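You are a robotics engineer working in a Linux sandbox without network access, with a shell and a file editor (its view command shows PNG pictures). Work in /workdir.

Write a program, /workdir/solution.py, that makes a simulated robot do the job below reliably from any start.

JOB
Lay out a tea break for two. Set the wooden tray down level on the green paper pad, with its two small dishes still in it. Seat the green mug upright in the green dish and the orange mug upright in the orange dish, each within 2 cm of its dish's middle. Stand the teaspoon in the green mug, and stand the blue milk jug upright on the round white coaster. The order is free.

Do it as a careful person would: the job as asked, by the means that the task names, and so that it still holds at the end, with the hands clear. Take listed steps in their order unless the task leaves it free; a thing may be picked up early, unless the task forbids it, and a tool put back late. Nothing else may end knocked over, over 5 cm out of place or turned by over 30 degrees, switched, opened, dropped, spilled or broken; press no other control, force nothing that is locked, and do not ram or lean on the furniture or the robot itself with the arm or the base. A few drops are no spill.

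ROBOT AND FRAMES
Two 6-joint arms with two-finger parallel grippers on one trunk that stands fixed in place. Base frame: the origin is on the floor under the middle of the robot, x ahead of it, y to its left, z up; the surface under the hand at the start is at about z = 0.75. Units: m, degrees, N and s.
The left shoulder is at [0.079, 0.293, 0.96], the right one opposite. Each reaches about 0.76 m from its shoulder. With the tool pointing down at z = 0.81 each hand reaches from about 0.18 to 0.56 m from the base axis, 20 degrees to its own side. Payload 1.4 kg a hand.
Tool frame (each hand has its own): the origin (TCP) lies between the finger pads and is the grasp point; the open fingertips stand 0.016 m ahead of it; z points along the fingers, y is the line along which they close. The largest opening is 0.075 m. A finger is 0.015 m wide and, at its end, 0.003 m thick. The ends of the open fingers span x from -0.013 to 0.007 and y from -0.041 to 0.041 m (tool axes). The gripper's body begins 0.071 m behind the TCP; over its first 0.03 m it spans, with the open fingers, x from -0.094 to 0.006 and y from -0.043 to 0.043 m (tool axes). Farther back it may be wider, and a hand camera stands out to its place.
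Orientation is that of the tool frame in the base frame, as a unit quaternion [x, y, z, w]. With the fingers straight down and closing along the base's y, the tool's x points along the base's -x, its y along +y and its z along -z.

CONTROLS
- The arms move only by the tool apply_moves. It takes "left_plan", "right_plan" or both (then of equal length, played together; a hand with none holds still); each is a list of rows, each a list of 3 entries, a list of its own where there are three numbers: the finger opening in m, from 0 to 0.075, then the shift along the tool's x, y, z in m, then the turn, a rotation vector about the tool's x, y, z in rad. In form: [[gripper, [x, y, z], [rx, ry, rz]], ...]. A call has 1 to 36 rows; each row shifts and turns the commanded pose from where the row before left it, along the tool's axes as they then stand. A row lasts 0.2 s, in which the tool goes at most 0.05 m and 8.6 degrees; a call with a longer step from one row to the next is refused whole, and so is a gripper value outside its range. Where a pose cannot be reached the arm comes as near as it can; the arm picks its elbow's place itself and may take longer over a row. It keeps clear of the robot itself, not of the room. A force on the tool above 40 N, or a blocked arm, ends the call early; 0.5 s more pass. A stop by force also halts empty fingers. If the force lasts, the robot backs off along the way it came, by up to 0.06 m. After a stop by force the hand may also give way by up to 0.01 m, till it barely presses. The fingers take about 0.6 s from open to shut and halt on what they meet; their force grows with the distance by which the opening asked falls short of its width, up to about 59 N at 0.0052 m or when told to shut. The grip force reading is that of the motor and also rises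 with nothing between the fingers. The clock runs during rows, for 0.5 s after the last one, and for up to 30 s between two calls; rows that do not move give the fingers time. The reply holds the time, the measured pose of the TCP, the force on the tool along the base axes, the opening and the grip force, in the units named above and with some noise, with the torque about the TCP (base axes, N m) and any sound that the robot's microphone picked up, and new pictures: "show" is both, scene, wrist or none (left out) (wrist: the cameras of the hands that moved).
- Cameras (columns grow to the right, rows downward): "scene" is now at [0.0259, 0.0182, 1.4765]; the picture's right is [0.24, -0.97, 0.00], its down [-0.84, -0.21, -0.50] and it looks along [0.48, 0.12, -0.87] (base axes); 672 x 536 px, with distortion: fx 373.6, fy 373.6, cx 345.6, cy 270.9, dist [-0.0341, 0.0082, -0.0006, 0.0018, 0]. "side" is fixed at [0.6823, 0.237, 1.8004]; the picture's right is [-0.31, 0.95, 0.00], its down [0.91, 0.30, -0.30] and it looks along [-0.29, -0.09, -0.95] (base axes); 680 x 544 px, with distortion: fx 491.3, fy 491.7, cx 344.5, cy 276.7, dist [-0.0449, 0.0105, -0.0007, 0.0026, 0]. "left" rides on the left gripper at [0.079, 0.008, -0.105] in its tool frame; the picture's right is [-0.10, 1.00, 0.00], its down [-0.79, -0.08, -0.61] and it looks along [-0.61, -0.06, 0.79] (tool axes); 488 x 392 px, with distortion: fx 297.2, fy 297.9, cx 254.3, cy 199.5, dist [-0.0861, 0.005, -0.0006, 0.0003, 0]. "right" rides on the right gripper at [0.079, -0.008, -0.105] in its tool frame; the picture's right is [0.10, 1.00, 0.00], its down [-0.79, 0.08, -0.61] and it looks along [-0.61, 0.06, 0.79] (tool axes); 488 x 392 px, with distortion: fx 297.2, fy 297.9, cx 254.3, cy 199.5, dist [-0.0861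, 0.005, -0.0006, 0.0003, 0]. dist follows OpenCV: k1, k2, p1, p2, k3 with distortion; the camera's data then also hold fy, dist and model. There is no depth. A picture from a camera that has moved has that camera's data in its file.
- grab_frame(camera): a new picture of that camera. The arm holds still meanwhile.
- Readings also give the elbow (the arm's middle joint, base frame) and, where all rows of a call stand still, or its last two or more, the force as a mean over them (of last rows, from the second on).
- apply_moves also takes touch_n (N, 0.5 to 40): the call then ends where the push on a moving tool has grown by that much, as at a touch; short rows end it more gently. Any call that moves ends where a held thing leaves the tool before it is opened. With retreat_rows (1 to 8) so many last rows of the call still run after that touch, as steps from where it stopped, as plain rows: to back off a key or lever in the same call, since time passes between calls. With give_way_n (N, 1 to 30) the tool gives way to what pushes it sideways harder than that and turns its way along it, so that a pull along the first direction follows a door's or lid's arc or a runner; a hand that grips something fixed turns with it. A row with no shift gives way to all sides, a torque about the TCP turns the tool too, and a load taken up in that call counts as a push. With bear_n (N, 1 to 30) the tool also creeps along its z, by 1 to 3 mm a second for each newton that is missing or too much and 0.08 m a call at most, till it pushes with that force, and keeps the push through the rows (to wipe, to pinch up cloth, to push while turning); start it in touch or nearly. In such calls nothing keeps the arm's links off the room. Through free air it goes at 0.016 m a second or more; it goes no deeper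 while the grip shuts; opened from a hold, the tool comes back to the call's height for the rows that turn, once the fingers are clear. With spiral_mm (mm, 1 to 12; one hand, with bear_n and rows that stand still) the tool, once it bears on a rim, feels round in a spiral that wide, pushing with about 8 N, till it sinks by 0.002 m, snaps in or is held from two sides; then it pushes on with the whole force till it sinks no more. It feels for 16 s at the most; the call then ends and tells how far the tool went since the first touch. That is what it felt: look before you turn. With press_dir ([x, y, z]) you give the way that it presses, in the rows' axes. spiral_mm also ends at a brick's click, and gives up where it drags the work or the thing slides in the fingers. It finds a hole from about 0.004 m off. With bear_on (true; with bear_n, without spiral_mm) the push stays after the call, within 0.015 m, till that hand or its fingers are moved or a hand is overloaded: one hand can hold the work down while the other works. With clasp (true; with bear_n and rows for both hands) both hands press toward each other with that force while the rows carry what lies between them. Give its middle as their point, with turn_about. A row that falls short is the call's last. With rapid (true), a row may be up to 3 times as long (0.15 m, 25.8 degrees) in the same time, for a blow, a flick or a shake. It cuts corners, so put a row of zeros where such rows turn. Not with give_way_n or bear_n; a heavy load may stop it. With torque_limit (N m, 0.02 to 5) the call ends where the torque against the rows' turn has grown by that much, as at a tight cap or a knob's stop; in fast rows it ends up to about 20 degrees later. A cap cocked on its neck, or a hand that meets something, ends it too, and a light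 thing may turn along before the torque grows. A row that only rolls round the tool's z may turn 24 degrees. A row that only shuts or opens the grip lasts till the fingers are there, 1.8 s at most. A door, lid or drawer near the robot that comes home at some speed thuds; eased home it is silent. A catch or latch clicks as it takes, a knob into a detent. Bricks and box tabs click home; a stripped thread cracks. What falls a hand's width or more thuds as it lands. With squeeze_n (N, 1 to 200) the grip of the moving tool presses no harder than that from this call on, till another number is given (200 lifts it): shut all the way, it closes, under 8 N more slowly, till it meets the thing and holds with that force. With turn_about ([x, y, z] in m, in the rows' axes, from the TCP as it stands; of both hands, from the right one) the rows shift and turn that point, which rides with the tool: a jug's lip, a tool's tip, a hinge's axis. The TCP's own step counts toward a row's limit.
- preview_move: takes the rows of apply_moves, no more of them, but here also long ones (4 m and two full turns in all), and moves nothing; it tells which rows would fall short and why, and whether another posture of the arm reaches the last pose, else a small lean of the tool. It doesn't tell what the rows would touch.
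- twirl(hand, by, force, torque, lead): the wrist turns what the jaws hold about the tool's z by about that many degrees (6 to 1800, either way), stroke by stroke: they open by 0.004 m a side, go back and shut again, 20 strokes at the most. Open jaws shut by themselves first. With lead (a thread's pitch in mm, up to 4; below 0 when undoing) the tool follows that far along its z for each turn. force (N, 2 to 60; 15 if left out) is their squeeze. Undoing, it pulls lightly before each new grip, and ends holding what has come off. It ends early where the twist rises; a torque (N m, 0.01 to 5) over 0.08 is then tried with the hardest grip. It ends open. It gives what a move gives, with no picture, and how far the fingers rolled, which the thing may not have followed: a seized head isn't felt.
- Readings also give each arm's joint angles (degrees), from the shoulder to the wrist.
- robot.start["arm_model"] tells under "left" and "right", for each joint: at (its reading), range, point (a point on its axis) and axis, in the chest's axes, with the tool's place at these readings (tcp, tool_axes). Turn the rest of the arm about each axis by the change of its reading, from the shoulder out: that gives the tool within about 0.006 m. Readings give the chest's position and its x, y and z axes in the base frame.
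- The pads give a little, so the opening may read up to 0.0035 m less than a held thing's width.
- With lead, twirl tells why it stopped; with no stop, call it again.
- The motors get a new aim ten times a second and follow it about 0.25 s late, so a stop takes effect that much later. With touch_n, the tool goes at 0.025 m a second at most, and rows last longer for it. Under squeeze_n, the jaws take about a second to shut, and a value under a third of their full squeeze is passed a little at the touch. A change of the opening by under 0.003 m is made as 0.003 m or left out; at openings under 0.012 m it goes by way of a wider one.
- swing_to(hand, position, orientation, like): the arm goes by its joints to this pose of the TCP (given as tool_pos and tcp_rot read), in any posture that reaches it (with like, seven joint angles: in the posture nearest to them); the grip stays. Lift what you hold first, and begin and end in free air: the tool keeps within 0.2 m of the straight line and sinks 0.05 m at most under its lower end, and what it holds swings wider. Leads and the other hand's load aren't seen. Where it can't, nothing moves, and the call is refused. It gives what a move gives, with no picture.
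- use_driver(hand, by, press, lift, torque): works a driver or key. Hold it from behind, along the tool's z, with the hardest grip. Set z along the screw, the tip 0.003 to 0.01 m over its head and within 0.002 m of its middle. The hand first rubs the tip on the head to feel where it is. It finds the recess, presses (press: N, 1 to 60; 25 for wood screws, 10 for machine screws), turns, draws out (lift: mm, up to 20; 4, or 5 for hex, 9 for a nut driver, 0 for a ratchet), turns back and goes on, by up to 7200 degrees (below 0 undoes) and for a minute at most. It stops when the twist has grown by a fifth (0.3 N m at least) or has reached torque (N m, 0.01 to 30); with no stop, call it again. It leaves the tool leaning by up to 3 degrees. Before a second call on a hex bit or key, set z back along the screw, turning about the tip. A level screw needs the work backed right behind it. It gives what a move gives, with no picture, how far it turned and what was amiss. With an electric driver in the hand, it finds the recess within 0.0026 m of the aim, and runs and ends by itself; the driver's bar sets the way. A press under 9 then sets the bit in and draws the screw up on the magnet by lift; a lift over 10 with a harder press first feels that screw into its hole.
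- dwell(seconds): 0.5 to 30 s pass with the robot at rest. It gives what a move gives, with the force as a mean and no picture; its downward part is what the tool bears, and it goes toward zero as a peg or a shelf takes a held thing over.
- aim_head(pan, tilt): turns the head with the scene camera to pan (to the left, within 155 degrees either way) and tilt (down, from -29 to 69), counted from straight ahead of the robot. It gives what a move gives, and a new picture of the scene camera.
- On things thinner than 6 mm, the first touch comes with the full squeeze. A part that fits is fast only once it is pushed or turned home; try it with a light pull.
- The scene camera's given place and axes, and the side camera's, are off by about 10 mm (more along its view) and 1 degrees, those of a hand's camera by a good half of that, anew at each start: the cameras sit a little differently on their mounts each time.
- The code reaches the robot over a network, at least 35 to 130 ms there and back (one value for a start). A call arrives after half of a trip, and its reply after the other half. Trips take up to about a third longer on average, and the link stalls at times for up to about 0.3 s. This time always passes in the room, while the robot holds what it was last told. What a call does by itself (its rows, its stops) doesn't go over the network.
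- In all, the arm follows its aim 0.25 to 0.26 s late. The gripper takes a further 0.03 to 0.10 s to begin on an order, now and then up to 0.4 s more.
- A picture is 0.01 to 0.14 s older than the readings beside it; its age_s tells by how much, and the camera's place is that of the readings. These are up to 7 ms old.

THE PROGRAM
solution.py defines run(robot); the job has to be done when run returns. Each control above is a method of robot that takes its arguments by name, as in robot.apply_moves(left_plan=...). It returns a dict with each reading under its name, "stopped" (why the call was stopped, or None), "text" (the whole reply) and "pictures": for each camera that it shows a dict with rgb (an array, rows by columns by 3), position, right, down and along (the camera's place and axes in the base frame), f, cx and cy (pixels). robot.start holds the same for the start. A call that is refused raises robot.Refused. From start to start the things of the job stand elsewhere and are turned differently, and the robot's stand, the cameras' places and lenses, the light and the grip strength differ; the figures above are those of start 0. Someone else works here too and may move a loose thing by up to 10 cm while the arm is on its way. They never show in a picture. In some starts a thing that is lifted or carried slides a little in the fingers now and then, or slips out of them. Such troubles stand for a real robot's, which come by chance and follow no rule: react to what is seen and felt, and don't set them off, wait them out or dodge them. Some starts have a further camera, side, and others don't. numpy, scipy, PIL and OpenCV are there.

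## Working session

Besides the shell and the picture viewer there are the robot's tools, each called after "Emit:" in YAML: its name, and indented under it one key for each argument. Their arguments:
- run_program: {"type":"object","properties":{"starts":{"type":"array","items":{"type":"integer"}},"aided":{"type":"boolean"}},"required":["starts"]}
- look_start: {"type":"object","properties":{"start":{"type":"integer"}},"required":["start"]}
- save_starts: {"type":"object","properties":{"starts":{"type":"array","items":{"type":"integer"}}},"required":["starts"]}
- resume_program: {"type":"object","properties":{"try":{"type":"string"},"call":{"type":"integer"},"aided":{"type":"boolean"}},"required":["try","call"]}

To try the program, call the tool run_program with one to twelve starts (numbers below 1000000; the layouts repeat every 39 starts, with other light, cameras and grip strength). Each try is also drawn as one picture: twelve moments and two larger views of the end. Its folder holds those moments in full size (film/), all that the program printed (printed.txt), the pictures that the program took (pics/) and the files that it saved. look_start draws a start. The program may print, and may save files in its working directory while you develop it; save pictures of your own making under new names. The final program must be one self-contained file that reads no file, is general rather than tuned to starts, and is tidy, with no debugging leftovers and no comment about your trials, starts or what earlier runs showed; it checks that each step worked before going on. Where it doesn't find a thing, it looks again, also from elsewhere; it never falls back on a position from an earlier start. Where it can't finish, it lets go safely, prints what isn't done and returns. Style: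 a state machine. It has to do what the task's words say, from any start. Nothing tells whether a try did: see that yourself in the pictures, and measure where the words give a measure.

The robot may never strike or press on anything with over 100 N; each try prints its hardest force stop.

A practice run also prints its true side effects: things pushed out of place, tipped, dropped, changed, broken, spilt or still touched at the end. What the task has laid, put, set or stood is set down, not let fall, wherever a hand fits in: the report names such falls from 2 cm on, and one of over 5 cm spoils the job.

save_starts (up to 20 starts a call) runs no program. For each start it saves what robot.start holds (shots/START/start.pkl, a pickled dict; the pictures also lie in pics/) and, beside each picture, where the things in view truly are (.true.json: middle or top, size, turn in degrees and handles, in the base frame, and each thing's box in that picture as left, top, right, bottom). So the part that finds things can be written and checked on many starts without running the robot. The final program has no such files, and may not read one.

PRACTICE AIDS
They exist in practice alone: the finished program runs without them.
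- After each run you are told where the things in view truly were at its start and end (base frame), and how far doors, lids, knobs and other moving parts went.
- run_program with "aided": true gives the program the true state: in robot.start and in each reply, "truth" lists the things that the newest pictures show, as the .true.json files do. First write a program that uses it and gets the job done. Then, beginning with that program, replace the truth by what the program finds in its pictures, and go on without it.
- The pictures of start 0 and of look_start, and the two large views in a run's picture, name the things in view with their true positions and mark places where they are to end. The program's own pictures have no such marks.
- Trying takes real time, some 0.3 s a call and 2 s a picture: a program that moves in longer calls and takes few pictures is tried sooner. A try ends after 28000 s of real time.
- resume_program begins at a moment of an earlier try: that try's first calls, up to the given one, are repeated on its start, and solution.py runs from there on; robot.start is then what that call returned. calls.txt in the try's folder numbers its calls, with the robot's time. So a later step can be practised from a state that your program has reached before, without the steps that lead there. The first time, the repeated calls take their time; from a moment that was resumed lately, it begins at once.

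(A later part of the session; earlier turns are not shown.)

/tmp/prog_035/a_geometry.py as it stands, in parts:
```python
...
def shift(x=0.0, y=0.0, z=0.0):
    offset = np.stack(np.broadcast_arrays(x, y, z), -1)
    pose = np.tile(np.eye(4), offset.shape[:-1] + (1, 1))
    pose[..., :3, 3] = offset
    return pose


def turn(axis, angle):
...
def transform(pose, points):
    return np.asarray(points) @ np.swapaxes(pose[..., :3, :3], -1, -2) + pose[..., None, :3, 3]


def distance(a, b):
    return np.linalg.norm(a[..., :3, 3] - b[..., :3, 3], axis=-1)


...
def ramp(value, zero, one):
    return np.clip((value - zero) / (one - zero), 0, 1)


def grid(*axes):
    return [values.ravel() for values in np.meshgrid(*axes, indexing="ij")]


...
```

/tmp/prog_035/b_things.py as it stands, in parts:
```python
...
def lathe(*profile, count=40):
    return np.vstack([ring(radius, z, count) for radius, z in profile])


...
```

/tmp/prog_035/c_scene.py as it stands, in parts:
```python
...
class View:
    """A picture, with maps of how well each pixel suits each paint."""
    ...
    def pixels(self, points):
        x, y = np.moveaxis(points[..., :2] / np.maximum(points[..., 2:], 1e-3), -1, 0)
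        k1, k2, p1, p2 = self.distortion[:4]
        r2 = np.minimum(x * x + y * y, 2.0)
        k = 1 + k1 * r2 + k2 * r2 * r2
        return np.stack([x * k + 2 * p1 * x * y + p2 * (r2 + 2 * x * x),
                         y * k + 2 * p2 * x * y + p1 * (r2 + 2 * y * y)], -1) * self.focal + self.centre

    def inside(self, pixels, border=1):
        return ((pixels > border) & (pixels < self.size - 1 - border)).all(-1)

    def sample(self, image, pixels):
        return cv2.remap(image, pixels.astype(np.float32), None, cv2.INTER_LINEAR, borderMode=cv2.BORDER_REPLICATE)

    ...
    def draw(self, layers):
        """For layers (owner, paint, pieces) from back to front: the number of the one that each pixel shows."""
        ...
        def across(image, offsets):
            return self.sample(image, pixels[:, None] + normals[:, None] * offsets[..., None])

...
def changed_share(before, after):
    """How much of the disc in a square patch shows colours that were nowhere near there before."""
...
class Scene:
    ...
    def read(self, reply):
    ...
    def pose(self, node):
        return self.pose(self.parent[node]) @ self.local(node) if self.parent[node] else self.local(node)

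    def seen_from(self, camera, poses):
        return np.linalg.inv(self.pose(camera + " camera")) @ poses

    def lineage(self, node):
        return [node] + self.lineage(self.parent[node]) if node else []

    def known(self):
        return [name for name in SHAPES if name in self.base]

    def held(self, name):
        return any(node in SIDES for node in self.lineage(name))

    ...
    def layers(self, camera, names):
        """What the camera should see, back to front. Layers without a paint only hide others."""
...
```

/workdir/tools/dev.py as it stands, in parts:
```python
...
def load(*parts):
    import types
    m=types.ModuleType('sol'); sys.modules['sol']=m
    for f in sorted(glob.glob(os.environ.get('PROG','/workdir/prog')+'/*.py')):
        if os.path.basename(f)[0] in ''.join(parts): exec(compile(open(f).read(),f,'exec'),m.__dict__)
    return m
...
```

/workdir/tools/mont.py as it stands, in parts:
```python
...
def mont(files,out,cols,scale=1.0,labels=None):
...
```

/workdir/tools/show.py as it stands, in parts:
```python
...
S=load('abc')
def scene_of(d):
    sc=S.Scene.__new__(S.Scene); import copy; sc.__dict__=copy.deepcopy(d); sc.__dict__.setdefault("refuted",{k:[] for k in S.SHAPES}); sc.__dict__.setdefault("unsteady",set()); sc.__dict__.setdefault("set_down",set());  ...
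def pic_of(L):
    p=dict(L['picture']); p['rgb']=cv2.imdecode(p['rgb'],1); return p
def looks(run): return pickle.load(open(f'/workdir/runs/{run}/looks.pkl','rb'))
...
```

View /workdir/out/m2.png

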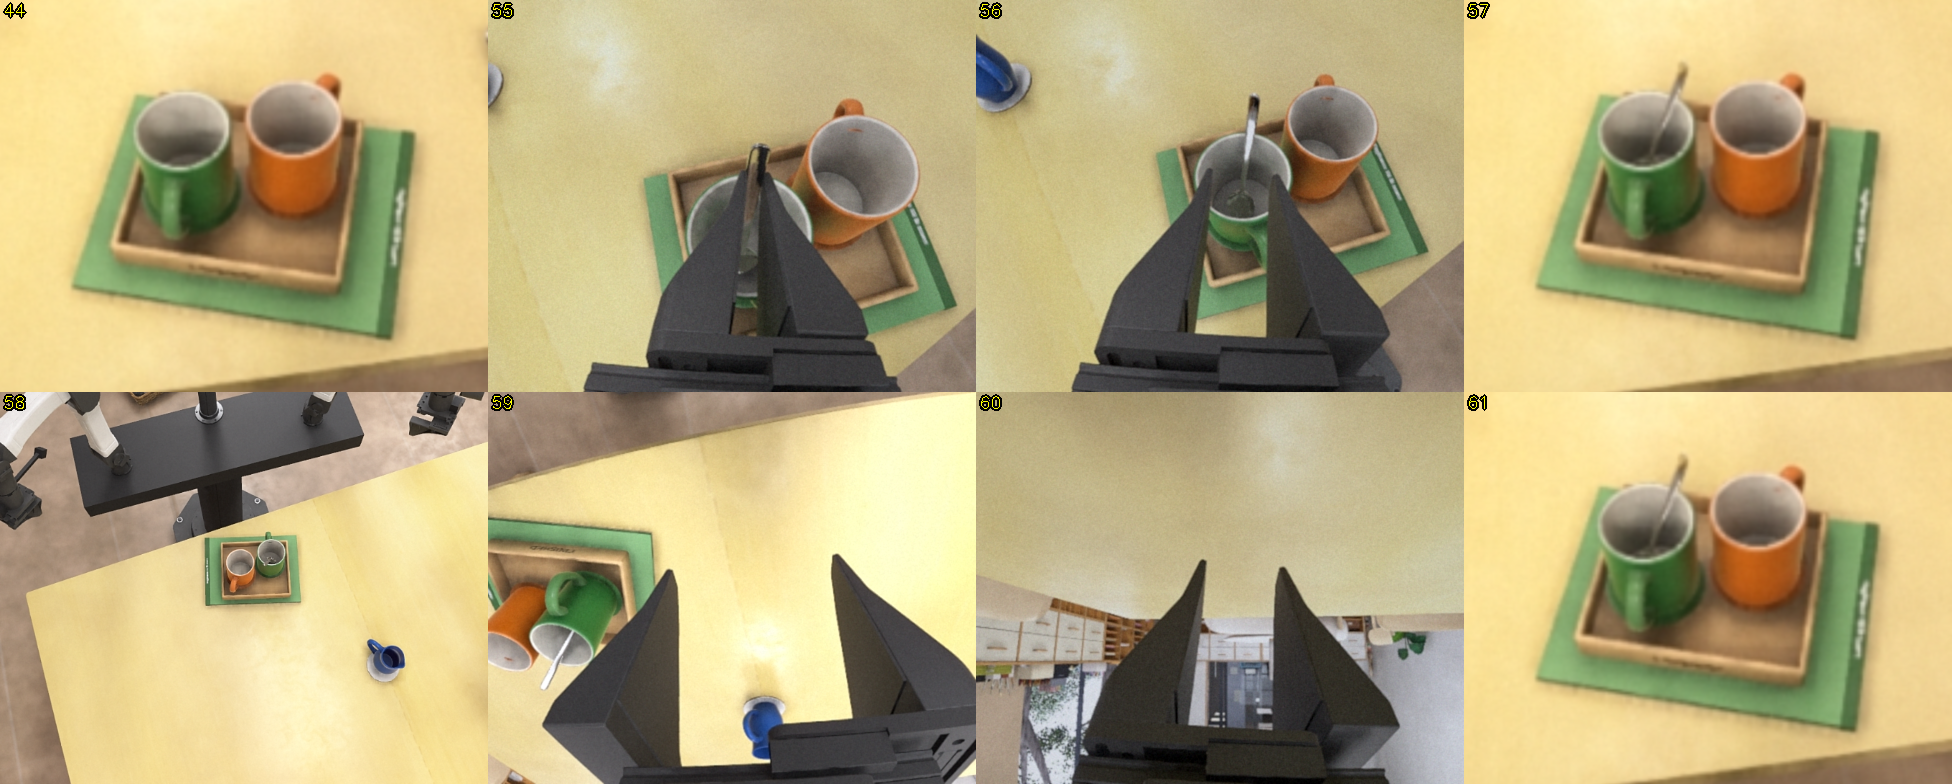

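View /workdir/out/m1.png

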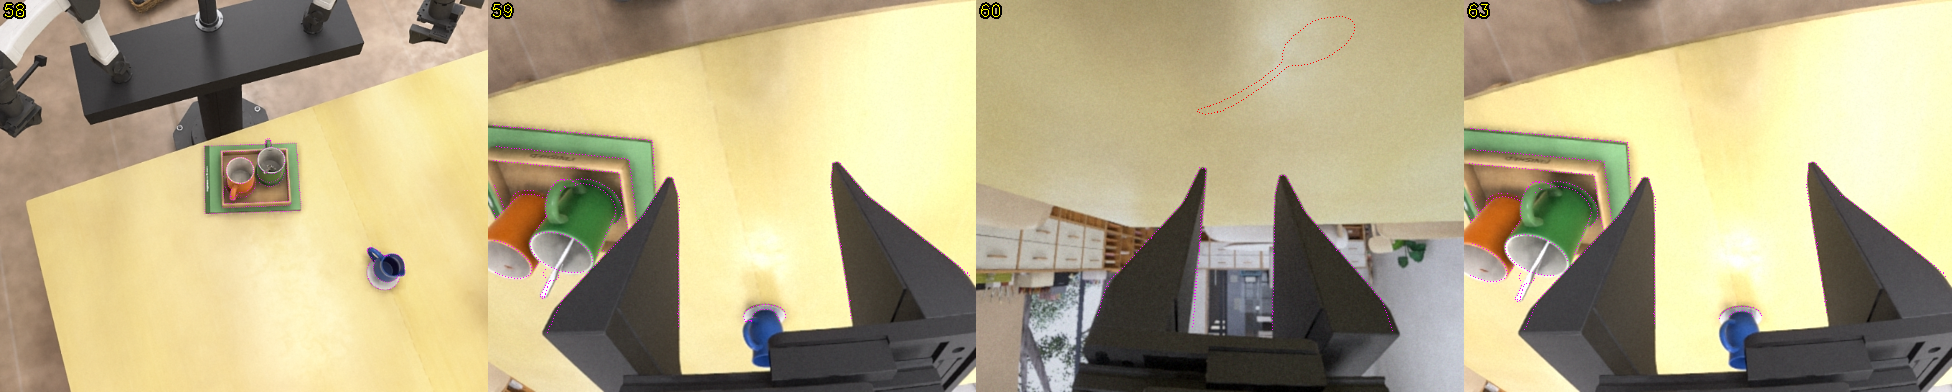

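```bash
cd /workdir && export OMP_NUM_THREADS=1 && for r in 022_start1020 035_start1059 022_start1025 022_start1014 027_start1036 022_start1027 035_start1064; do echo $r $(grep "^lift" runs/$r/notes.txt | awk '{n=$4; s=$5; if ($5 ~ /mug/) s=$6; printf "%s:%s ", n, s}'); done
cat > /tmp/sp2.py <<'P'
import sys; sys.path.insert(0,'tools')
from show import *
import glob
def doubt(sc,cam):
    tip=(sc.pose('spoon')@S.shift(.022))[:3,3]; J=np.zeros((3,len(sc.mean)))
    for sign,leaf in ((1,cam),(-1,'green mug')):
        for node in sc.lineage(leaf):
            P=sc.pose(node); R=P[:3,:3]; J[:,sc.slot[node]]+=sign*np.c_[R,np.cross(R.T,tip-P[:3,3]).T]@sc.lever.get(node,np.eye(6))
    return np.round(np.sqrt(np.diag(J@sc.covariance@J.T))*1000,1)
for run in sorted(sum([glob.glob('runs/%s_*'%r) for r in sys.argv[1:]],[])):
    LK=looks(run[5:])
    for i,L in enumerate(LK):
        cam=L['camera']
        if cam not in S.SIDES: continue
        b=scene_of(L['before'])
        if b.parent.get('spoon')!=cam or 'green mug' not in b.base: continue
        P=b.pose('spoon')
        if abs(P[2,0])<0.8 or np.hypot(*(b.pose(cam)-b.pose('green mug'))[:2,3])>0.07: continue
        if b.pose(cam)[2,0]<0: print(run[5:],i,doubt(b,cam))
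        break
P
python3 /tmp/sp2.py 022 027 035
```

```text
022_start1020 tray:l green:l orange:l jug:l spoon*:r spoon:r
035_start1059 tray:l tray:l green:l orange:l jug:l spoon*:r spoon:r
022_start1025 tray:l green:l orange:l jug:l spoon*:r spoon:r
022_start1014 tray:l green:l orange:r jug:l spoon:r
027_start1036 tray:l green:l orange:r jug:l spoon:r
022_start1027 tray:l green:l green:l orange:r orange:r jug:l green:l orange:l tray:l orange:l spoon*:r spoon:r spoon:r
035_start1064 tray:l green:l orange:l jug:l spoon*:l spoon:r
022_start1014 48 [3.  3.5 2.1]
022_start1019 74 [3.1 2.7 1.9]
022_start1020 65 [4.6 4.1 2.7]
022_start1021 63 [2.9 3.7 2. ]
022_start1023 57 [3.5 3.6 1.8]
022_start1025 67 [3.9 3.6 2.2]
022_start1027 301 [2.9 2.8 2.2]
022_start1029 48 [3.4 3.7 2. ]
022_start1031 64 [3.5 3.6 1.9]
027_start1036 60 [3.  3.2 2. ]
027_start1037 65 [3.5 3.7 1.7]
027_start1041 69 [2.8 2.5 1.8]
027_start1042 64 [3.  2.8 2.1]
027_start1045 48 [2.6 2.5 1.9]
027_start1046 54 [2.3 2.2 1.6]
027_start1047 65 [2.8 2.6 1.8]
027_start1048 58 [3.4 3.2 1.8]
035_start1055 50 [2.7 3.2 1.9]
035_start1058 82 [3.5 3.6 1.8]
035_start1059 74 [4.7 4.3 2.7]
035_start1060 73 [3.2 3.5 1.9]
035_start1062 57 [3.8 3.8 1.8]
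035_start1064 72 [4.5 4.2 3.2]
```

```bash
cd /workdir && export OMP_NUM_THREADS=1 && cat > tools/spdata.py <<'P'
from show import *
import glob
D=[]
for run in sorted(sum([glob.glob('runs/%s_*'%r) for r in ('022','026','027','035')],[])):
    LK=looks(run[5:]); st=[L['before']['parent'].get('spoon') for L in LK]
    first=next((i for i,s in enumerate(st) if s=='green mug'),len(st))
    lastheld=max([i for i,s in enumerate(st) if s in S.SIDES],default=0)
    for i,L in enumerate(LK):
        if i<first and st[i] not in S.SIDES: lab=0
        elif i>lastheld and st[lastheld+1]=='green mug': lab=0 if run.endswith('1064') else 1
        else: continue
        sc=scene_of(L['after']); cam=L['camera']
        if 'green mug' not in sc.base or sc.held('green mug') or 'green mug' in sc.missing: continue
        if 'tray' not in sc.base or S.distance(sc.pose('green mug'),sc.pose('tray'))>0.1: continue
        P=(sc.seen_from(cam,sc.pose('green mug'))@S.shift(z=.095))[:3,3]; p=pic_of(L)
        if P[2]<0.08: continue
        u=np.array([p['cx'],p['cy']])+p['f']*P[:2]/P[2]
        if (u<20).any() or (u>np.array(p['rgb'].shape[1::-1])-20).any(): continue
        D.append((run[5:],i,lab,dict(after=L['after'],picture=L['picture'],camera=cam)))
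pickle.dump(D,open('/tmp/spdata.pkl','wb'))
from collections import Counter
print(Counter((d[2],d[3]['camera']) for d in D))
P
python3 tools/spdata.py; grep -c "" /dev/null; for r in runs/022_* runs/026_* runs/027_*; do grep -H "Not done" $r/printed.txt | cut -c1-150; done
```

```text
Counter({(0, 'scene'): 344, (0, 'left'): 94, (0, 'right'): 88, (1, 'scene'): 59, (1, 'right'): 38, (1, 'left'): 16, (1, 'side'): 14, (0, 'side'): 9})
0
runs/022_start1024/printed.txt:Not done: the spoon is not in its place at the green mug (not found: spoon).
runs/022_start1027/printed.txt:Not done: the green mug is not in its place at the green dish (it did not come to rest there).
runs/027_start1045/printed.txt:Not done: the jug is not in its place at the coaster (no hand can take it there).
```

```bash
cd /workdir && export OMP_NUM_THREADS=1 && cat > tools/spdet.py <<'P'
from show import *
import time
D=pickle.load(open('/tmp/spdata.pkl','rb'))
if not os.path.exists('/tmp/spviews.pkl'):
    V=[]
    for run,i,lab,L in D:
        sc=scene_of(L['after']); cam=L['camera']; v=S.View(pic_of(L)); hid=v.draw(sc.layers(cam,[k for k in sc.known() if sc.held(k)])).clip(0,1); T=sc.seen_from(cam,S.shift(*sc.pose('green mug')[:3,3]))
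        v.maps=None; v.colour=v.colour.astype(np.float16); v.rgb=v.rgb.astype(np.uint8); V.append((run,i,lab,cam,v,hid,T))
    pickle.dump([(a,b,c,d,v.__dict__,h,T) for a,b,c,d,v,h,T in V],open('/tmp/spviews.pkl','wb'))
V=pickle.load(open('/tmp/spviews.pkl','rb'))
def detect(view,hidden,mug,side=0.008,lo=0.03,hi=0.12):
    around,lean,skew=S.grid(np.arange(0,360,4),(20,28,36),(-12,0,12))
    stems=S.turn('z',around)@S.shift(0.033,0,S.MUG_HEIGHT)@S.turn('y',lean)@S.turn('x',skew)
    along=np.r_[-0.05:-0.009:0.005,0.01:0.031:0.004]
    local=S.transform(stems,np.outer(along,(0,0,1))); eye=np.linalg.inv(mug)[:3,3]
    cross=local+(eye-local)*((S.MUG_HEIGHT-local[...,2:])/(eye[2]-local[...,2:]))
    seen=(along>0)|(np.hypot(cross[...,0],cross[...,1])<0.031)&(eye[2]>S.MUG_HEIGHT)
    points=S.transform(mug,local); across=np.cross(points[:,0],points[:,-1]); across/=np.linalg.norm(across,axis=1,keepdims=True)
    px=[view.pixels(points+o*across[:,None]) for o in (-side,side,-0.002,0,0.002)]
    for p in px[:2]: seen&=view.inside(p)&(view.sample(hidden,p)==0)
    a,b,*mid=[view.sample(view.colour,p) for p in px]
    ex=np.maximum(mid-np.maximum(a,b),np.minimum(a,b)-mid)*(1.5,1.5,1)
    r=S.ramp(ex.max((0,3)),lo,hi)
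    o=along>0
    so=(r*seen)[:,o].sum(1)/(seen[:,o].sum(1)+1); si=(r*seen)[:,~o].sum(1)/(seen[:,~o].sum(1)+1); st=(r*seen).sum(1)/(seen.sum(1)+2)
    return st.max(),np.minimum(so,si).max()
if __name__=='__main__':
  for kw in eval(sys.argv[1]):
    R=[]
    for run,i,lab,cam,d,hid,T in V:
        v=S.View.__new__(S.View); v.__dict__=dict(d); v.colour=v.colour.astype(np.float32)
        R.append((lab,cam in S.SIDES,*detect(v,hid,T,**kw),np.linalg.norm(T[:3,3])))
    R=np.array(R,float); print(kw)
    for hand in (0,1):
        for col in (2,3):
            n=R[(R[:,0]==0)&(R[:,1]==hand),col]; p=R[(R[:,0]==1)&(R[:,1]==hand),col]
            print(' hand' if hand else ' far ',col,'neg',np.round(np.percentile(n,[50,90,98,100]),2),'pos',np.round(np.percentile(p,[0,5,10,25,50]),2))
    pickle.dump(R,open('/tmp/spR.pkl','wb'))
P
time python3 tools/spdet.py "[{},dict(lo=.06,hi=.2)]"
```

```text
bash: 15306 Killed                     python3 tools/spdet.py "[{},dict(lo=.06,hi=.2)]"

real	1m52.900s
user	0m12.993s
sys	0m43.502s
```

```bash
cd /workdir && export OMP_NUM_THREADS=1 && rm -f /tmp/spviews.pkl && free -m | head -2 && python3 - <<'P'
s=open('tools/spdet.py').read()
i=s.index("D=pickle.load"); j=s.index("def detect")
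s=s[:i]+'''if not os.path.exists('/tmp/spviews.pkl'):
    V=[]
    for run,i,lab,L in pickle.load(open('/tmp/spdata.pkl','rb')):
        sc=scene_of(L['after']); cam=L['camera']; v=S.View(pic_of(L)); hid=v.draw(sc.layers(cam,[k for k in sc.known() if sc.held(k)])).clip(0,1); T=sc.seen_from(cam,S.shift(*sc.pose('green mug')[:3,3]))
        px=v.pixels(S.transform(T,S.lathe((.06,0.04),(.07,.135)))); lo=np.clip(px.min(0),0,v.size-20).astype(int); hi=np.clip(px.max(0),lo+20,v.size).astype(int); k=np.s_[lo[1]:hi[1],lo[0]:hi[0]]
        v.maps=None; v.colour=v.colour[k].astype(np.float16); v.rgb=v.rgb[k].astype(np.uint8); v.centre=v.centre-lo; v.size=hi-lo; V.append((run,i,lab,cam,v.__dict__,hid[k].copy(),T))
    pickle.dump(V,open('/tmp/spviews.pkl','wb'))
V=pickle.load(open('/tmp/spviews.pkl','rb'))
'''+s[j:]
open('tools/spdet.py','w').write(s)
P
time python3 tools/spdet.py "[{},dict(lo=.06,hi=.2)]"
```

```text
               total        used        free      shared  buff/cache   available
Mem:            3984         264        3810          13          67        3720
{}
 far  2 neg [0.81 0.88 0.88 0.88] pos [0.73 0.75 0.78 0.85 0.88]
 far  3 neg [0.74 0.86 0.86 0.86] pos [0.49 0.65 0.72 0.83 0.86]
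 hand 2 neg [0.82 0.88 0.88 0.88] pos [0.75 0.75 0.75 0.75 0.86]
 hand 3 neg [0.75 0.86 0.86 0.86] pos [0.   0.   0.   0.   0.86]
{'lo': 0.06, 'hi': 0.2}
 far  2 neg [0.75 0.87 0.88 0.88] pos [0.57 0.75 0.75 0.76 0.85]
 far  3 neg [0.57 0.86 0.86 0.86] pos [0.33 0.54 0.61 0.71 0.83]
 hand 2 neg [0.75 0.88 0.88 0.88] pos [0.62 0.75 0.75 0.75 0.83]
 hand 3 neg [0.63 0.86 0.86 0.86] pos [0.   0.   0.   0.   0.81]
real	0m22.383s
user	0m19.698s
sys	0m2.472s
```

```bash
cd /workdir && export OMP_NUM_THREADS=1 && cat > /tmp/mm.py <<'P'
import sys; sys.path.insert(0,'tools')
from spdet import *
rng=np.random.default_rng(0); ims=[];lab=[]
for want,cams,n in ((1,('scene',),30),(0,('scene',),15),(1,S.SIDES,30),(0,S.SIDES,15),(1,('side',),8),(0,('side',),7)):
    c=[x for x in V if x[2]==want and x[3] in cams and np.linalg.inv(x[6])[2,3]>.14]
    for k in rng.permutation(len(c))[:n]:
        run,i,l,cam,d,hid,T=c[k]; v=S.View.__new__(S.View); v.__dict__=dict(d)
        P=(T@S.shift(z=.095))[:3,3]; x,y=np.meshgrid(*[np.linspace(-.065,.065,128)]*2)
        ims.append(v.sample(v.rgb,v.pixels(P+np.dstack([x,y,0*x])))[...,::-1].copy()); lab.append('%s%s'%('-+'[l],run[-2:]))
mont(ims,'out/m1.png',15,1,lab)
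P
python3 /tmp/mm.py
```

```text
(no output)
```

View /workdir/out/m1.png

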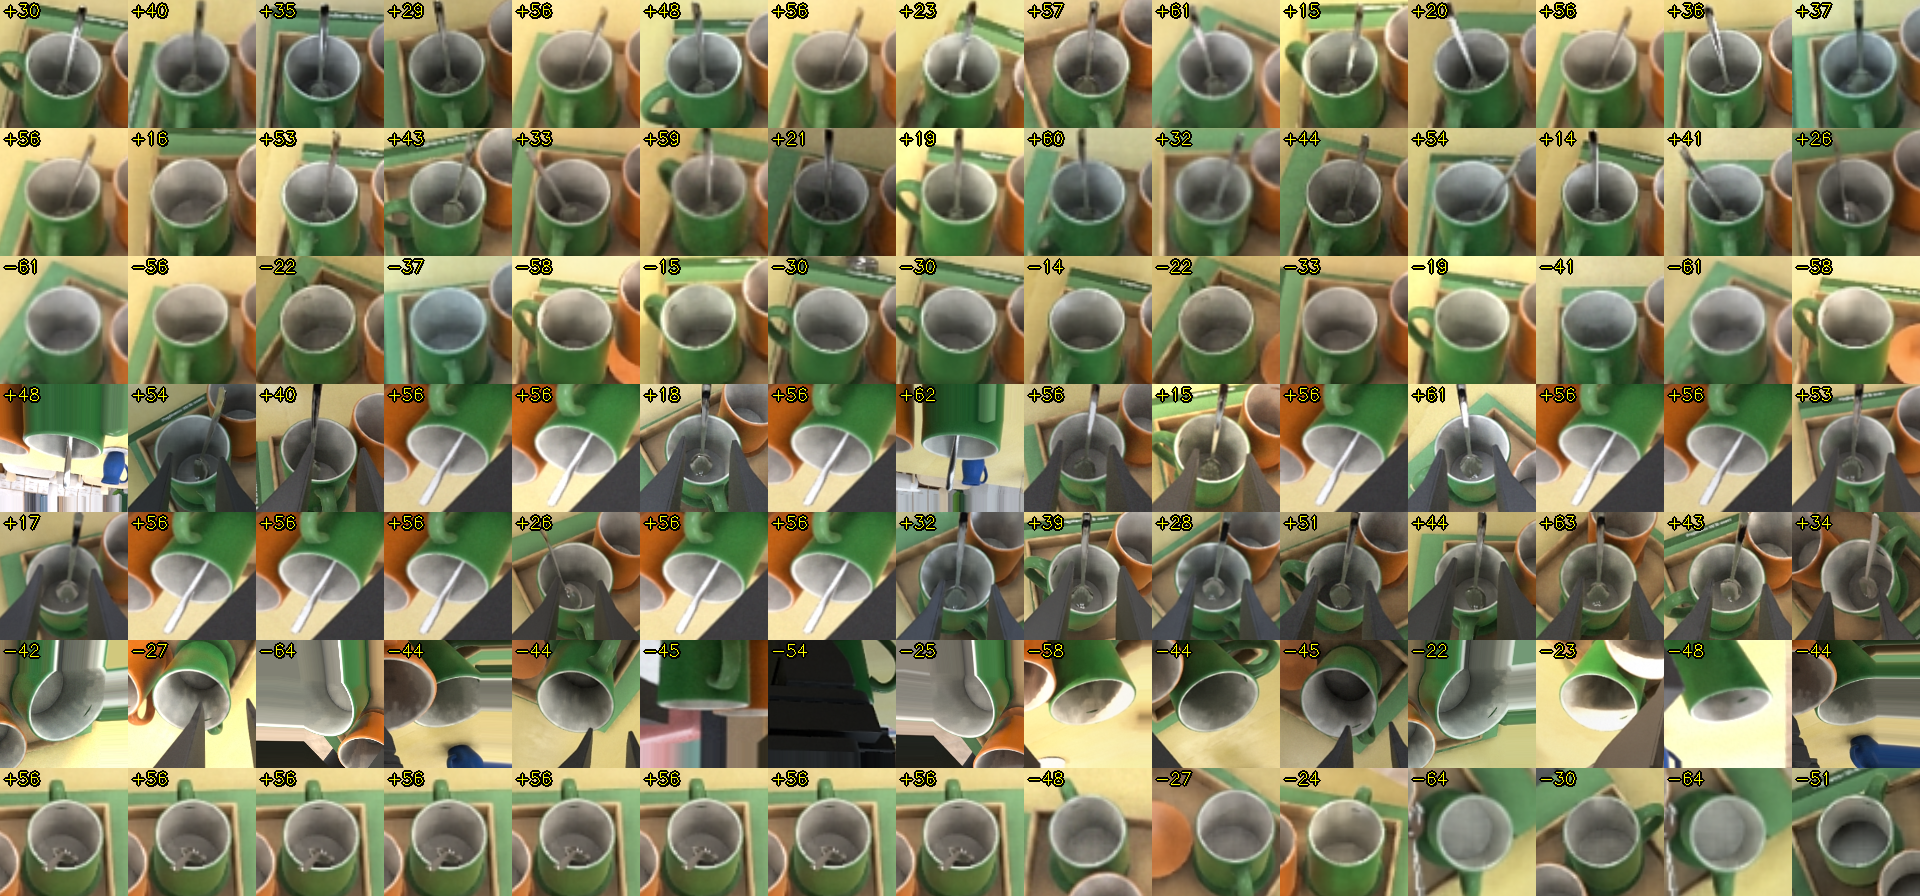

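```bash
cd /workdir && export OMP_NUM_THREADS=1 && python3 - <<'P'
s=open('tools/spdet.py').read()
i=s.index("def detect"); j=s.index("if __name__")
s=s[:i]+'''def detect(view,hidden,mug,side=0.007,inner=(-0.03,-0.007),outer=(0.008,0.024),sk=30,ilo=.06,olo=.2,w=1.5):
    around,skew=S.grid(np.arange(0,360,3),np.linspace(-sk,sk,7))
    lines=mug@S.turn('z',around)@S.shift(0.037,0,S.MUG_HEIGHT)@S.turn('z',skew)
    if np.linalg.inv(mug)[2,3]-.095<0.5*np.linalg.norm(mug[:3,3]): return np.nan,np.nan
    out=[]
    for span,full in ((inner,ilo),(outer,olo)):
        px=[view.pixels(S.transform(lines,[(x,y,0) for x in np.linspace(*span,9)])) for y in (-side,0,side)]
        a,m,b=[view.sample(view.colour,p) for p in px]
        seen=np.all([view.inside(p)&(view.sample(hidden,p)==0) for p in px],0)
        ex=(np.maximum(m-np.maximum(a,b),np.minimum(a,b)-m)*(w,w,1)).max(2)
        out.append((S.ramp(ex,0,full)*seen).mean(1))
    return np.minimum(*out).max(),(out[0]*out[1]).max()
'''+s[j:]
s=s.replace("R=np.array(R,float);","R=np.array(R,float); R0=R; R=R[np.isfinite(R[:,2])];").replace("pickle.dump(R,","pickle.dump(R0,")
open('tools/spdet.py','w').write(s)
P
time python3 tools/spdet.py "[{},dict(ilo=.1),dict(ilo=.1,olo=.3),dict(ilo=.1,side=.005),dict(ilo=.1,sk=20)]"
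```

```text
{}
 far  2 neg [0.64 0.82 0.9  0.99] pos [0.62 0.69 0.72 0.76 0.82]
 far  3 neg [0.53 0.74 0.88 0.99] pos [0.44 0.61 0.66 0.69 0.78]
 hand 2 neg [0.71 0.86 0.97 1.  ] pos [0.68 0.84 0.9  1.   1.  ]
 hand 3 neg [0.6  0.82 0.96 1.  ] pos [0.68 0.82 0.89 1.   1.  ]
{'ilo': 0.1}
 far  2 neg [0.59 0.77 0.88 0.99] pos [0.45 0.57 0.65 0.71 0.78]
 far  3 neg [0.45 0.71 0.86 0.99] pos [0.31 0.52 0.56 0.61 0.7 ]
 hand 2 neg [0.67 0.83 0.91 0.99] pos [0.67 0.79 0.81 0.93 0.99]
 hand 3 neg [0.55 0.76 0.88 0.99] pos [0.66 0.76 0.81 0.92 0.99]
{'ilo': 0.1, 'olo': 0.3}
 far  2 neg [0.51 0.68 0.77 0.86] pos [0.45 0.53 0.57 0.61 0.67]
 far  3 neg [0.36 0.58 0.73 0.8 ] pos [0.24 0.39 0.49 0.52 0.59]
 hand 2 neg [0.61 0.81 0.86 0.99] pos [0.67 0.78 0.81 0.92 0.97]
 hand 3 neg [0.48 0.69 0.84 0.99] pos [0.65 0.73 0.8  0.91 0.97]
{'ilo': 0.1, 'side': 0.005}
 far  2 neg [0.4  0.6  0.75 0.87] pos [0.26 0.43 0.5  0.57 0.61]
 far  3 neg [0.22 0.42 0.6  0.82] pos [0.08 0.25 0.34 0.42 0.52]
 hand 2 neg [0.56 0.72 0.8  0.84] pos [0.56 0.79 0.84 0.9  0.93]
 hand 3 neg [0.39 0.61 0.75 0.8 ] pos [0.48 0.79 0.84 0.88 0.93]
{'ilo': 0.1, 'sk': 20}
 far  2 neg [0.59 0.78 0.88 1.  ] pos [0.4  0.58 0.66 0.7  0.79]
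 far  3 neg [0.44 0.72 0.86 1.  ] pos [0.31 0.51 0.53 0.58 0.71]
 hand 2 neg [0.66 0.84 0.9  0.93] pos [0.6  0.77 0.86 0.94 1.  ]
 hand 3 neg [0.51 0.77 0.88 0.9 ] pos [0.51 0.74 0.82 0.93 1.  ]
real	0m12.028s
user	0m11.908s
sys	0m0.116s
```

```bash
cd /workdir && export OMP_NUM_THREADS=1 && cat > tools/spdet2.py <<'P'
from show import *
if not os.path.exists('/tmp/sppatch.pkl'):
    out=[]; last={}
    for run,i,lab,L in pickle.load(open('/tmp/spdata.pkl','rb')):
        if L['camera']!='scene' or any(L['after']['parent'].get(k) in S.SIDES for k in S.SHAPES): continue
        sc=scene_of(L['after']); v=S.View(pic_of(L)); x,y=np.meshgrid(*[np.linspace(-.07,.07,141)]*2)
        pose=sc.seen_from('scene',S.shift(*sc.pose('green mug')[:3,3])); p=v.sample(v.colour,v.pixels(S.transform(pose,np.dstack([x,y,0*x+.095]))))
        if run in last: out.append((run,i,lab,last[run],p))
        if lab==0 and sc.parent.get('spoon')!='green mug': last[run]=p
    pickle.dump(out,open('/tmp/sppatch.pkl','wb'))
D=pickle.load(open('/tmp/sppatch.pkl','rb'))
def samp(im,pts): return cv2.remap(im,(pts[...,:2]*1000+70).astype(np.float32),None,cv2.INTER_LINEAR,borderMode=cv2.BORDER_REPLICATE)
def old(b,a):
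    k=np.linspace(40,100,41); g=np.dstack(np.meshgrid(k,k)).astype(np.float32); f=lambda im:cv2.remap(im,g,None,cv2.INTER_LINEAR)
    return S.changed_share(f(b),f(a))
def line(b,a,side=.007,inner=(-.03,-.006),outer=(.008,.024),ilo=.08,olo=.2,w=1.5,mode=0):
    around,skew=S.grid(np.arange(0,360,3),np.linspace(-30,30,7))
    lines=S.turn('z',around)@S.shift(0.037)@S.turn('z',skew); d=a-b; out=[]
    for span,full in ((inner,ilo),(outer,olo)):
        l,m,r=[samp(d,S.transform(lines,[(x,y,0) for x in np.linspace(*span,9)])) for y in (-side,0,side)]
        ex=(np.maximum(m-np.maximum(l,r),np.minimum(l,r)-m)*(w,w,1)).max(2)
        out.append(S.ramp(ex,full/4,full).mean(1))
    return [np.minimum(*out),out[0],(out[0]+out[1])/2][mode].max()
def env(b,a,k=5,thr=.07,rad=30):
    a=a-np.median((a-b)[50:90,50:90],(0,1)); near=np.ones((k,k),np.uint8)
    ex=np.maximum(a-cv2.dilate(b,near),cv2.erode(b,near)-a).max(2); x,y=np.meshgrid(*[np.arange(-70,71)]*2)
    return (ex>thr)[np.hypot(x,y)<rad].mean()
if __name__=='__main__':
  for e in sys.argv[1:]:
    f=eval('lambda b,a:'+e); R=np.array([(lab,f(b,a)) for _,_,lab,b,a in D]); n=R[R[:,0]==0,1]; p=R[R[:,0]==1,1]
    print(e,len(n),len(p),'neg',np.round(np.percentile(n,[50,90,98,100]),3),'pos',np.round(np.percentile(p,[0,5,15,25,50]),3))
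    o=np.argsort(-R[:,1]); print('   worst neg',[(D[i][0][-4:],D[i][1],round(R[i,1],2)) for i in o if R[i,0]==0][:5],'pos',[(D[i][0][-4:],D[i][1],round(R[i,1],2)) for i in o[::-1] if R[i,0]==1 and not(D[i][0][-4:]=='1056' and D[i][1]>57)][:5])
P
time python3 tools/spdet2.py "old(b,a)" "line(b,a)" "line(b,a,mode=1)" "line(b,a,mode=2)" "env(b,a,3,.05)" "env(b,a,5,.04)"  | sed 's/np.float64//g'
```

```text
old(b,a) 201 59 neg [0.    0.05  0.203 0.729] pos [0.    0.012 0.021 0.031 0.166]
   worst neg [('1027', 214, (0.73)), ('1027', 218, (0.69)), ('1027', 77, (0.61)), ('1027', 216, (0.57)), ('1064', 99, (0.2))] pos [('1016', 94, (0.0)), ('1056', 57, (0.01)), ('1047', 70, (0.03)), ('1016', 97, (0.04)), ('1054', 63, (0.05))]
line(b,a) 201 59 neg [0.133 0.607 0.696 0.991] pos [0.056 0.328 0.55  0.679 0.784]
   worst neg [('1027', 82, (0.99)), ('1027', 86, (0.97)), ('1027', 84, (0.93)), ('1064', 101, (0.72)), ('1024', 72, (0.7))] pos [('1016', 94, (0.06)), ('1047', 70, (0.08)), ('1034', 61, (0.28)), ('1026', 98, (0.33)), ('1016', 97, (0.35))]
line(b,a,mode=1) 201 59 neg [0.283 0.794 1.    1.   ] pos [0.398 0.699 0.887 0.934 0.967]
   worst neg [('1027', 80, (1.0)), ('1027', 77, (1.0)), ('1027', 214, (1.0)), ('1027', 86, (1.0)), ('1027', 84, (1.0))] pos [('1016', 94, (0.4)), ('1016', 97, (0.53)), ('1047', 70, (0.63)), ('1034', 61, (0.71)), ('1039', 55, (0.82))]
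line(b,a,mode=2) 201 59 neg [0.279 0.66  0.757 0.995] pos [0.2   0.436 0.749 0.789 0.84 ]
   worst neg [('1027', 82, (1.0)), ('1027', 86, (0.97)), ('1027', 84, (0.96)), ('1027', 214, (0.8)), ('1027', 77, (0.76))] pos [('1016', 94, (0.2)), ('1034', 61, (0.38)), ('1016', 97, (0.43)), ('1047', 70, (0.44)), ('1054', 63, (0.58))]
env(b,a,3,.05) 201 59 neg [0.    0.308 0.546 0.895] pos [0.031 0.197 0.355 0.363 0.439]
   worst neg [('1027', 214, (0.89)), ('1027', 218, (0.89)), ('1027', 77, (0.83)), ('1027', 216, (0.74)), ('1036', 42, (0.55))] pos [('1016', 94, (0.03)), ('1047', 70, (0.13)), ('1054', 63, (0.18)), ('1046', 59, (0.2)), ('1016', 97, (0.22))]
env(b,a,5,.04) 201 59 neg [0.    0.219 0.432 0.869] pos [0.021 0.162 0.244 0.253 0.356]
   worst neg [('1027', 218, (0.87)), ('1027', 214, (0.85)), ('1027', 77, (0.81)), ('1027', 216, (0.73)), ('1036', 42, (0.43))] pos [('1016', 94, (0.02)), ('1047', 70, (0.09)), ('1054', 63, (0.15)), ('1046', 59, (0.16)), ('1016', 97, (0.19))]
real	0m7.741s
user	0m7.407s
sys	0m0.328s
```

```bash
cd /workdir && export OMP_NUM_THREADS=1 && rm /tmp/sppatch.pkl && python3 - <<'P'
s=open('tools/spdet2.py').read()
s=s.replace("if run in last: out.append((run,i,lab,last[run],p))","if run in last and (lab or 'spoon' in sc.base and S.distance(sc.pose('jug'),sc.pose('coaster'))<.03): out.append((run,i,lab,last[run][0],p)); print(run,i,lab,round(1000*S.distance(last[run][1],sc.pose('green mug')))) if S.distance(last[run][1],sc.pose('green mug'))>.004 else 0")
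s=s.replace("last[run]=p","last[run]=p,sc.pose('green mug')")
open('tools/spdet2.py','w').write(s)
P
time python3 tools/spdet2.py "old(b,a)"  "line(b,a,mode=1)" "line(b,a,mode=2)" "env(b,a,3,.05)" "env(b,a,5,.04)" "env(b,a,5,.06)" "env(b,a,7,.04)" "env(b,a,5,.08,60)" | sed 's/np.float64//g'
```

```text
022_start1020 71 1 6
022_start1027 214 0 25
022_start1027 221 0 28
026_start1015 67 1 6
027_start1036 66 1 4
035_start1056 85 1 4
035_start1056 89 1 5
035_start1056 93 1 5
035_start1056 97 1 5
035_start1056 101 1 5
035_start1056 105 1 6
035_start1056 109 1 6
035_start1059 79 1 10
035_start1064 78 0 32
035_start1064 81 0 32
035_start1064 83 0 32
035_start1064 86 0 33
035_start1064 89 0 33
035_start1064 92 0 34
035_start1064 94 0 35
035_start1064 97 0 35
035_start1064 99 0 35
035_start1064 101 0 35
035_start1064 104 0 35
035_start1064 106 0 35
old(b,a) 139 59 neg [0.    0.055 0.29  0.729] pos [0.    0.012 0.021 0.031 0.166]
   worst neg [('1027', 214, (0.73)), ('1027', 218, (0.69)), ('1027', 216, (0.57)), ('1064', 99, (0.2)), ('1064', 101, (0.14))] pos [('1016', 94, (0.0)), ('1056', 57, (0.01)), ('1047', 70, (0.03)), ('1016', 97, (0.04)), ('1054', 63, (0.05))]
line(b,a,mode=1) 139 59 neg [0.247 0.772 0.94  1.   ] pos [0.398 0.699 0.887 0.934 0.967]
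   worst neg [('1027', 214, (1.0)), ('1027', 218, (0.99)), ('1024', 85, (0.95)), ('1064', 104, (0.94)), ('1027', 216, (0.92))] pos [('1016', 94, (0.4)), ('1016', 97, (0.53)), ('1047', 70, (0.63)), ('1034', 61, (0.71)), ('1039', 55, (0.82))]
line(b,a,mode=2) 139 59 neg [0.191 0.638 0.729 0.801] pos [0.2   0.436 0.749 0.789 0.84 ]
   worst neg [('1027', 214, (0.8)), ('1027', 216, (0.75)), ('1064', 101, (0.75)), ('1024', 72, (0.72)), ('1024', 70, (0.71))] pos [('1016', 94, (0.2)), ('1034', 61, (0.38)), ('1016', 97, (0.43)), ('1047', 70, (0.44)), ('1054', 63, (0.58))]
env(b,a,3,.05) 139 59 neg [0.    0.292 0.55  0.895] pos [0.031 0.197 0.355 0.363 0.439]
   worst neg [('1027', 214, (0.89)), ('1027', 218, (0.89)), ('1027', 216, (0.74)), ('1064', 99, (0.49)), ('1064', 106, (0.47))] pos [('1016', 94, (0.03)), ('1047', 70, (0.13)), ('1054', 63, (0.18)), ('1046', 59, (0.2)), ('1016', 97, (0.22))]
env(b,a,5,.04) 139 59 neg [0.    0.199 0.478 0.869] pos [0.021 0.162 0.244 0.253 0.356]
   worst neg [('1027', 218, (0.87)), ('1027', 214, (0.85)), ('1027', 216, (0.73)), ('1064', 99, (0.4)), ('1064', 106, (0.36))] pos [('1016', 94, (0.02)), ('1047', 70, (0.09)), ('1054', 63, (0.15)), ('1046', 59, (0.16)), ('1016', 97, (0.19))]
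env(b,a,5,.06) 139 59 neg [0.    0.151 0.402 0.808] pos [0.01  0.094 0.123 0.132 0.266]
   worst neg [('1027', 214, (0.81)), ('1027', 218, (0.79)), ('1027', 216, (0.66)), ('1064', 99, (0.32)), ('1064', 106, (0.28))] pos [('1016', 94, (0.01)), ('1047', 70, (0.05)), ('1054', 63, (0.09)), ('1056', 57, (0.12)), ('1046', 59, (0.13))]
env(b,a,7,.04) 139 59 neg [0.    0.12  0.378 0.801] pos [0.    0.108 0.135 0.145 0.264]
   worst neg [('1027', 218, (0.8)), ('1027', 214, (0.78)), ('1027', 216, (0.68)), ('1064', 99, (0.28)), ('1064', 106, (0.24))] pos [('1016', 94, (0.0)), ('1047', 70, (0.05)), ('1054', 63, (0.11)), ('1056', 57, (0.13)), ('1016', 97, (0.13))]
env(b,a,5,.08,60) 139 59 neg [0.    0.371 0.59  0.888] pos [0.002 0.069 0.193 0.244 0.395]
   worst neg [('1027', 214, (0.89)), ('1027', 218, (0.88)), ('1027', 216, (0.71)), ('1064', 99, (0.55)), ('1064', 106, (0.51))] pos [('1016', 94, (0.0)), ('1054', 63, (0.03)), ('1047', 70, (0.04)), ('1046', 59, (0.07)), ('1056', 57, (0.19))]
real	0m8.377s
user	0m7.955s
sys	0m0.380s
```

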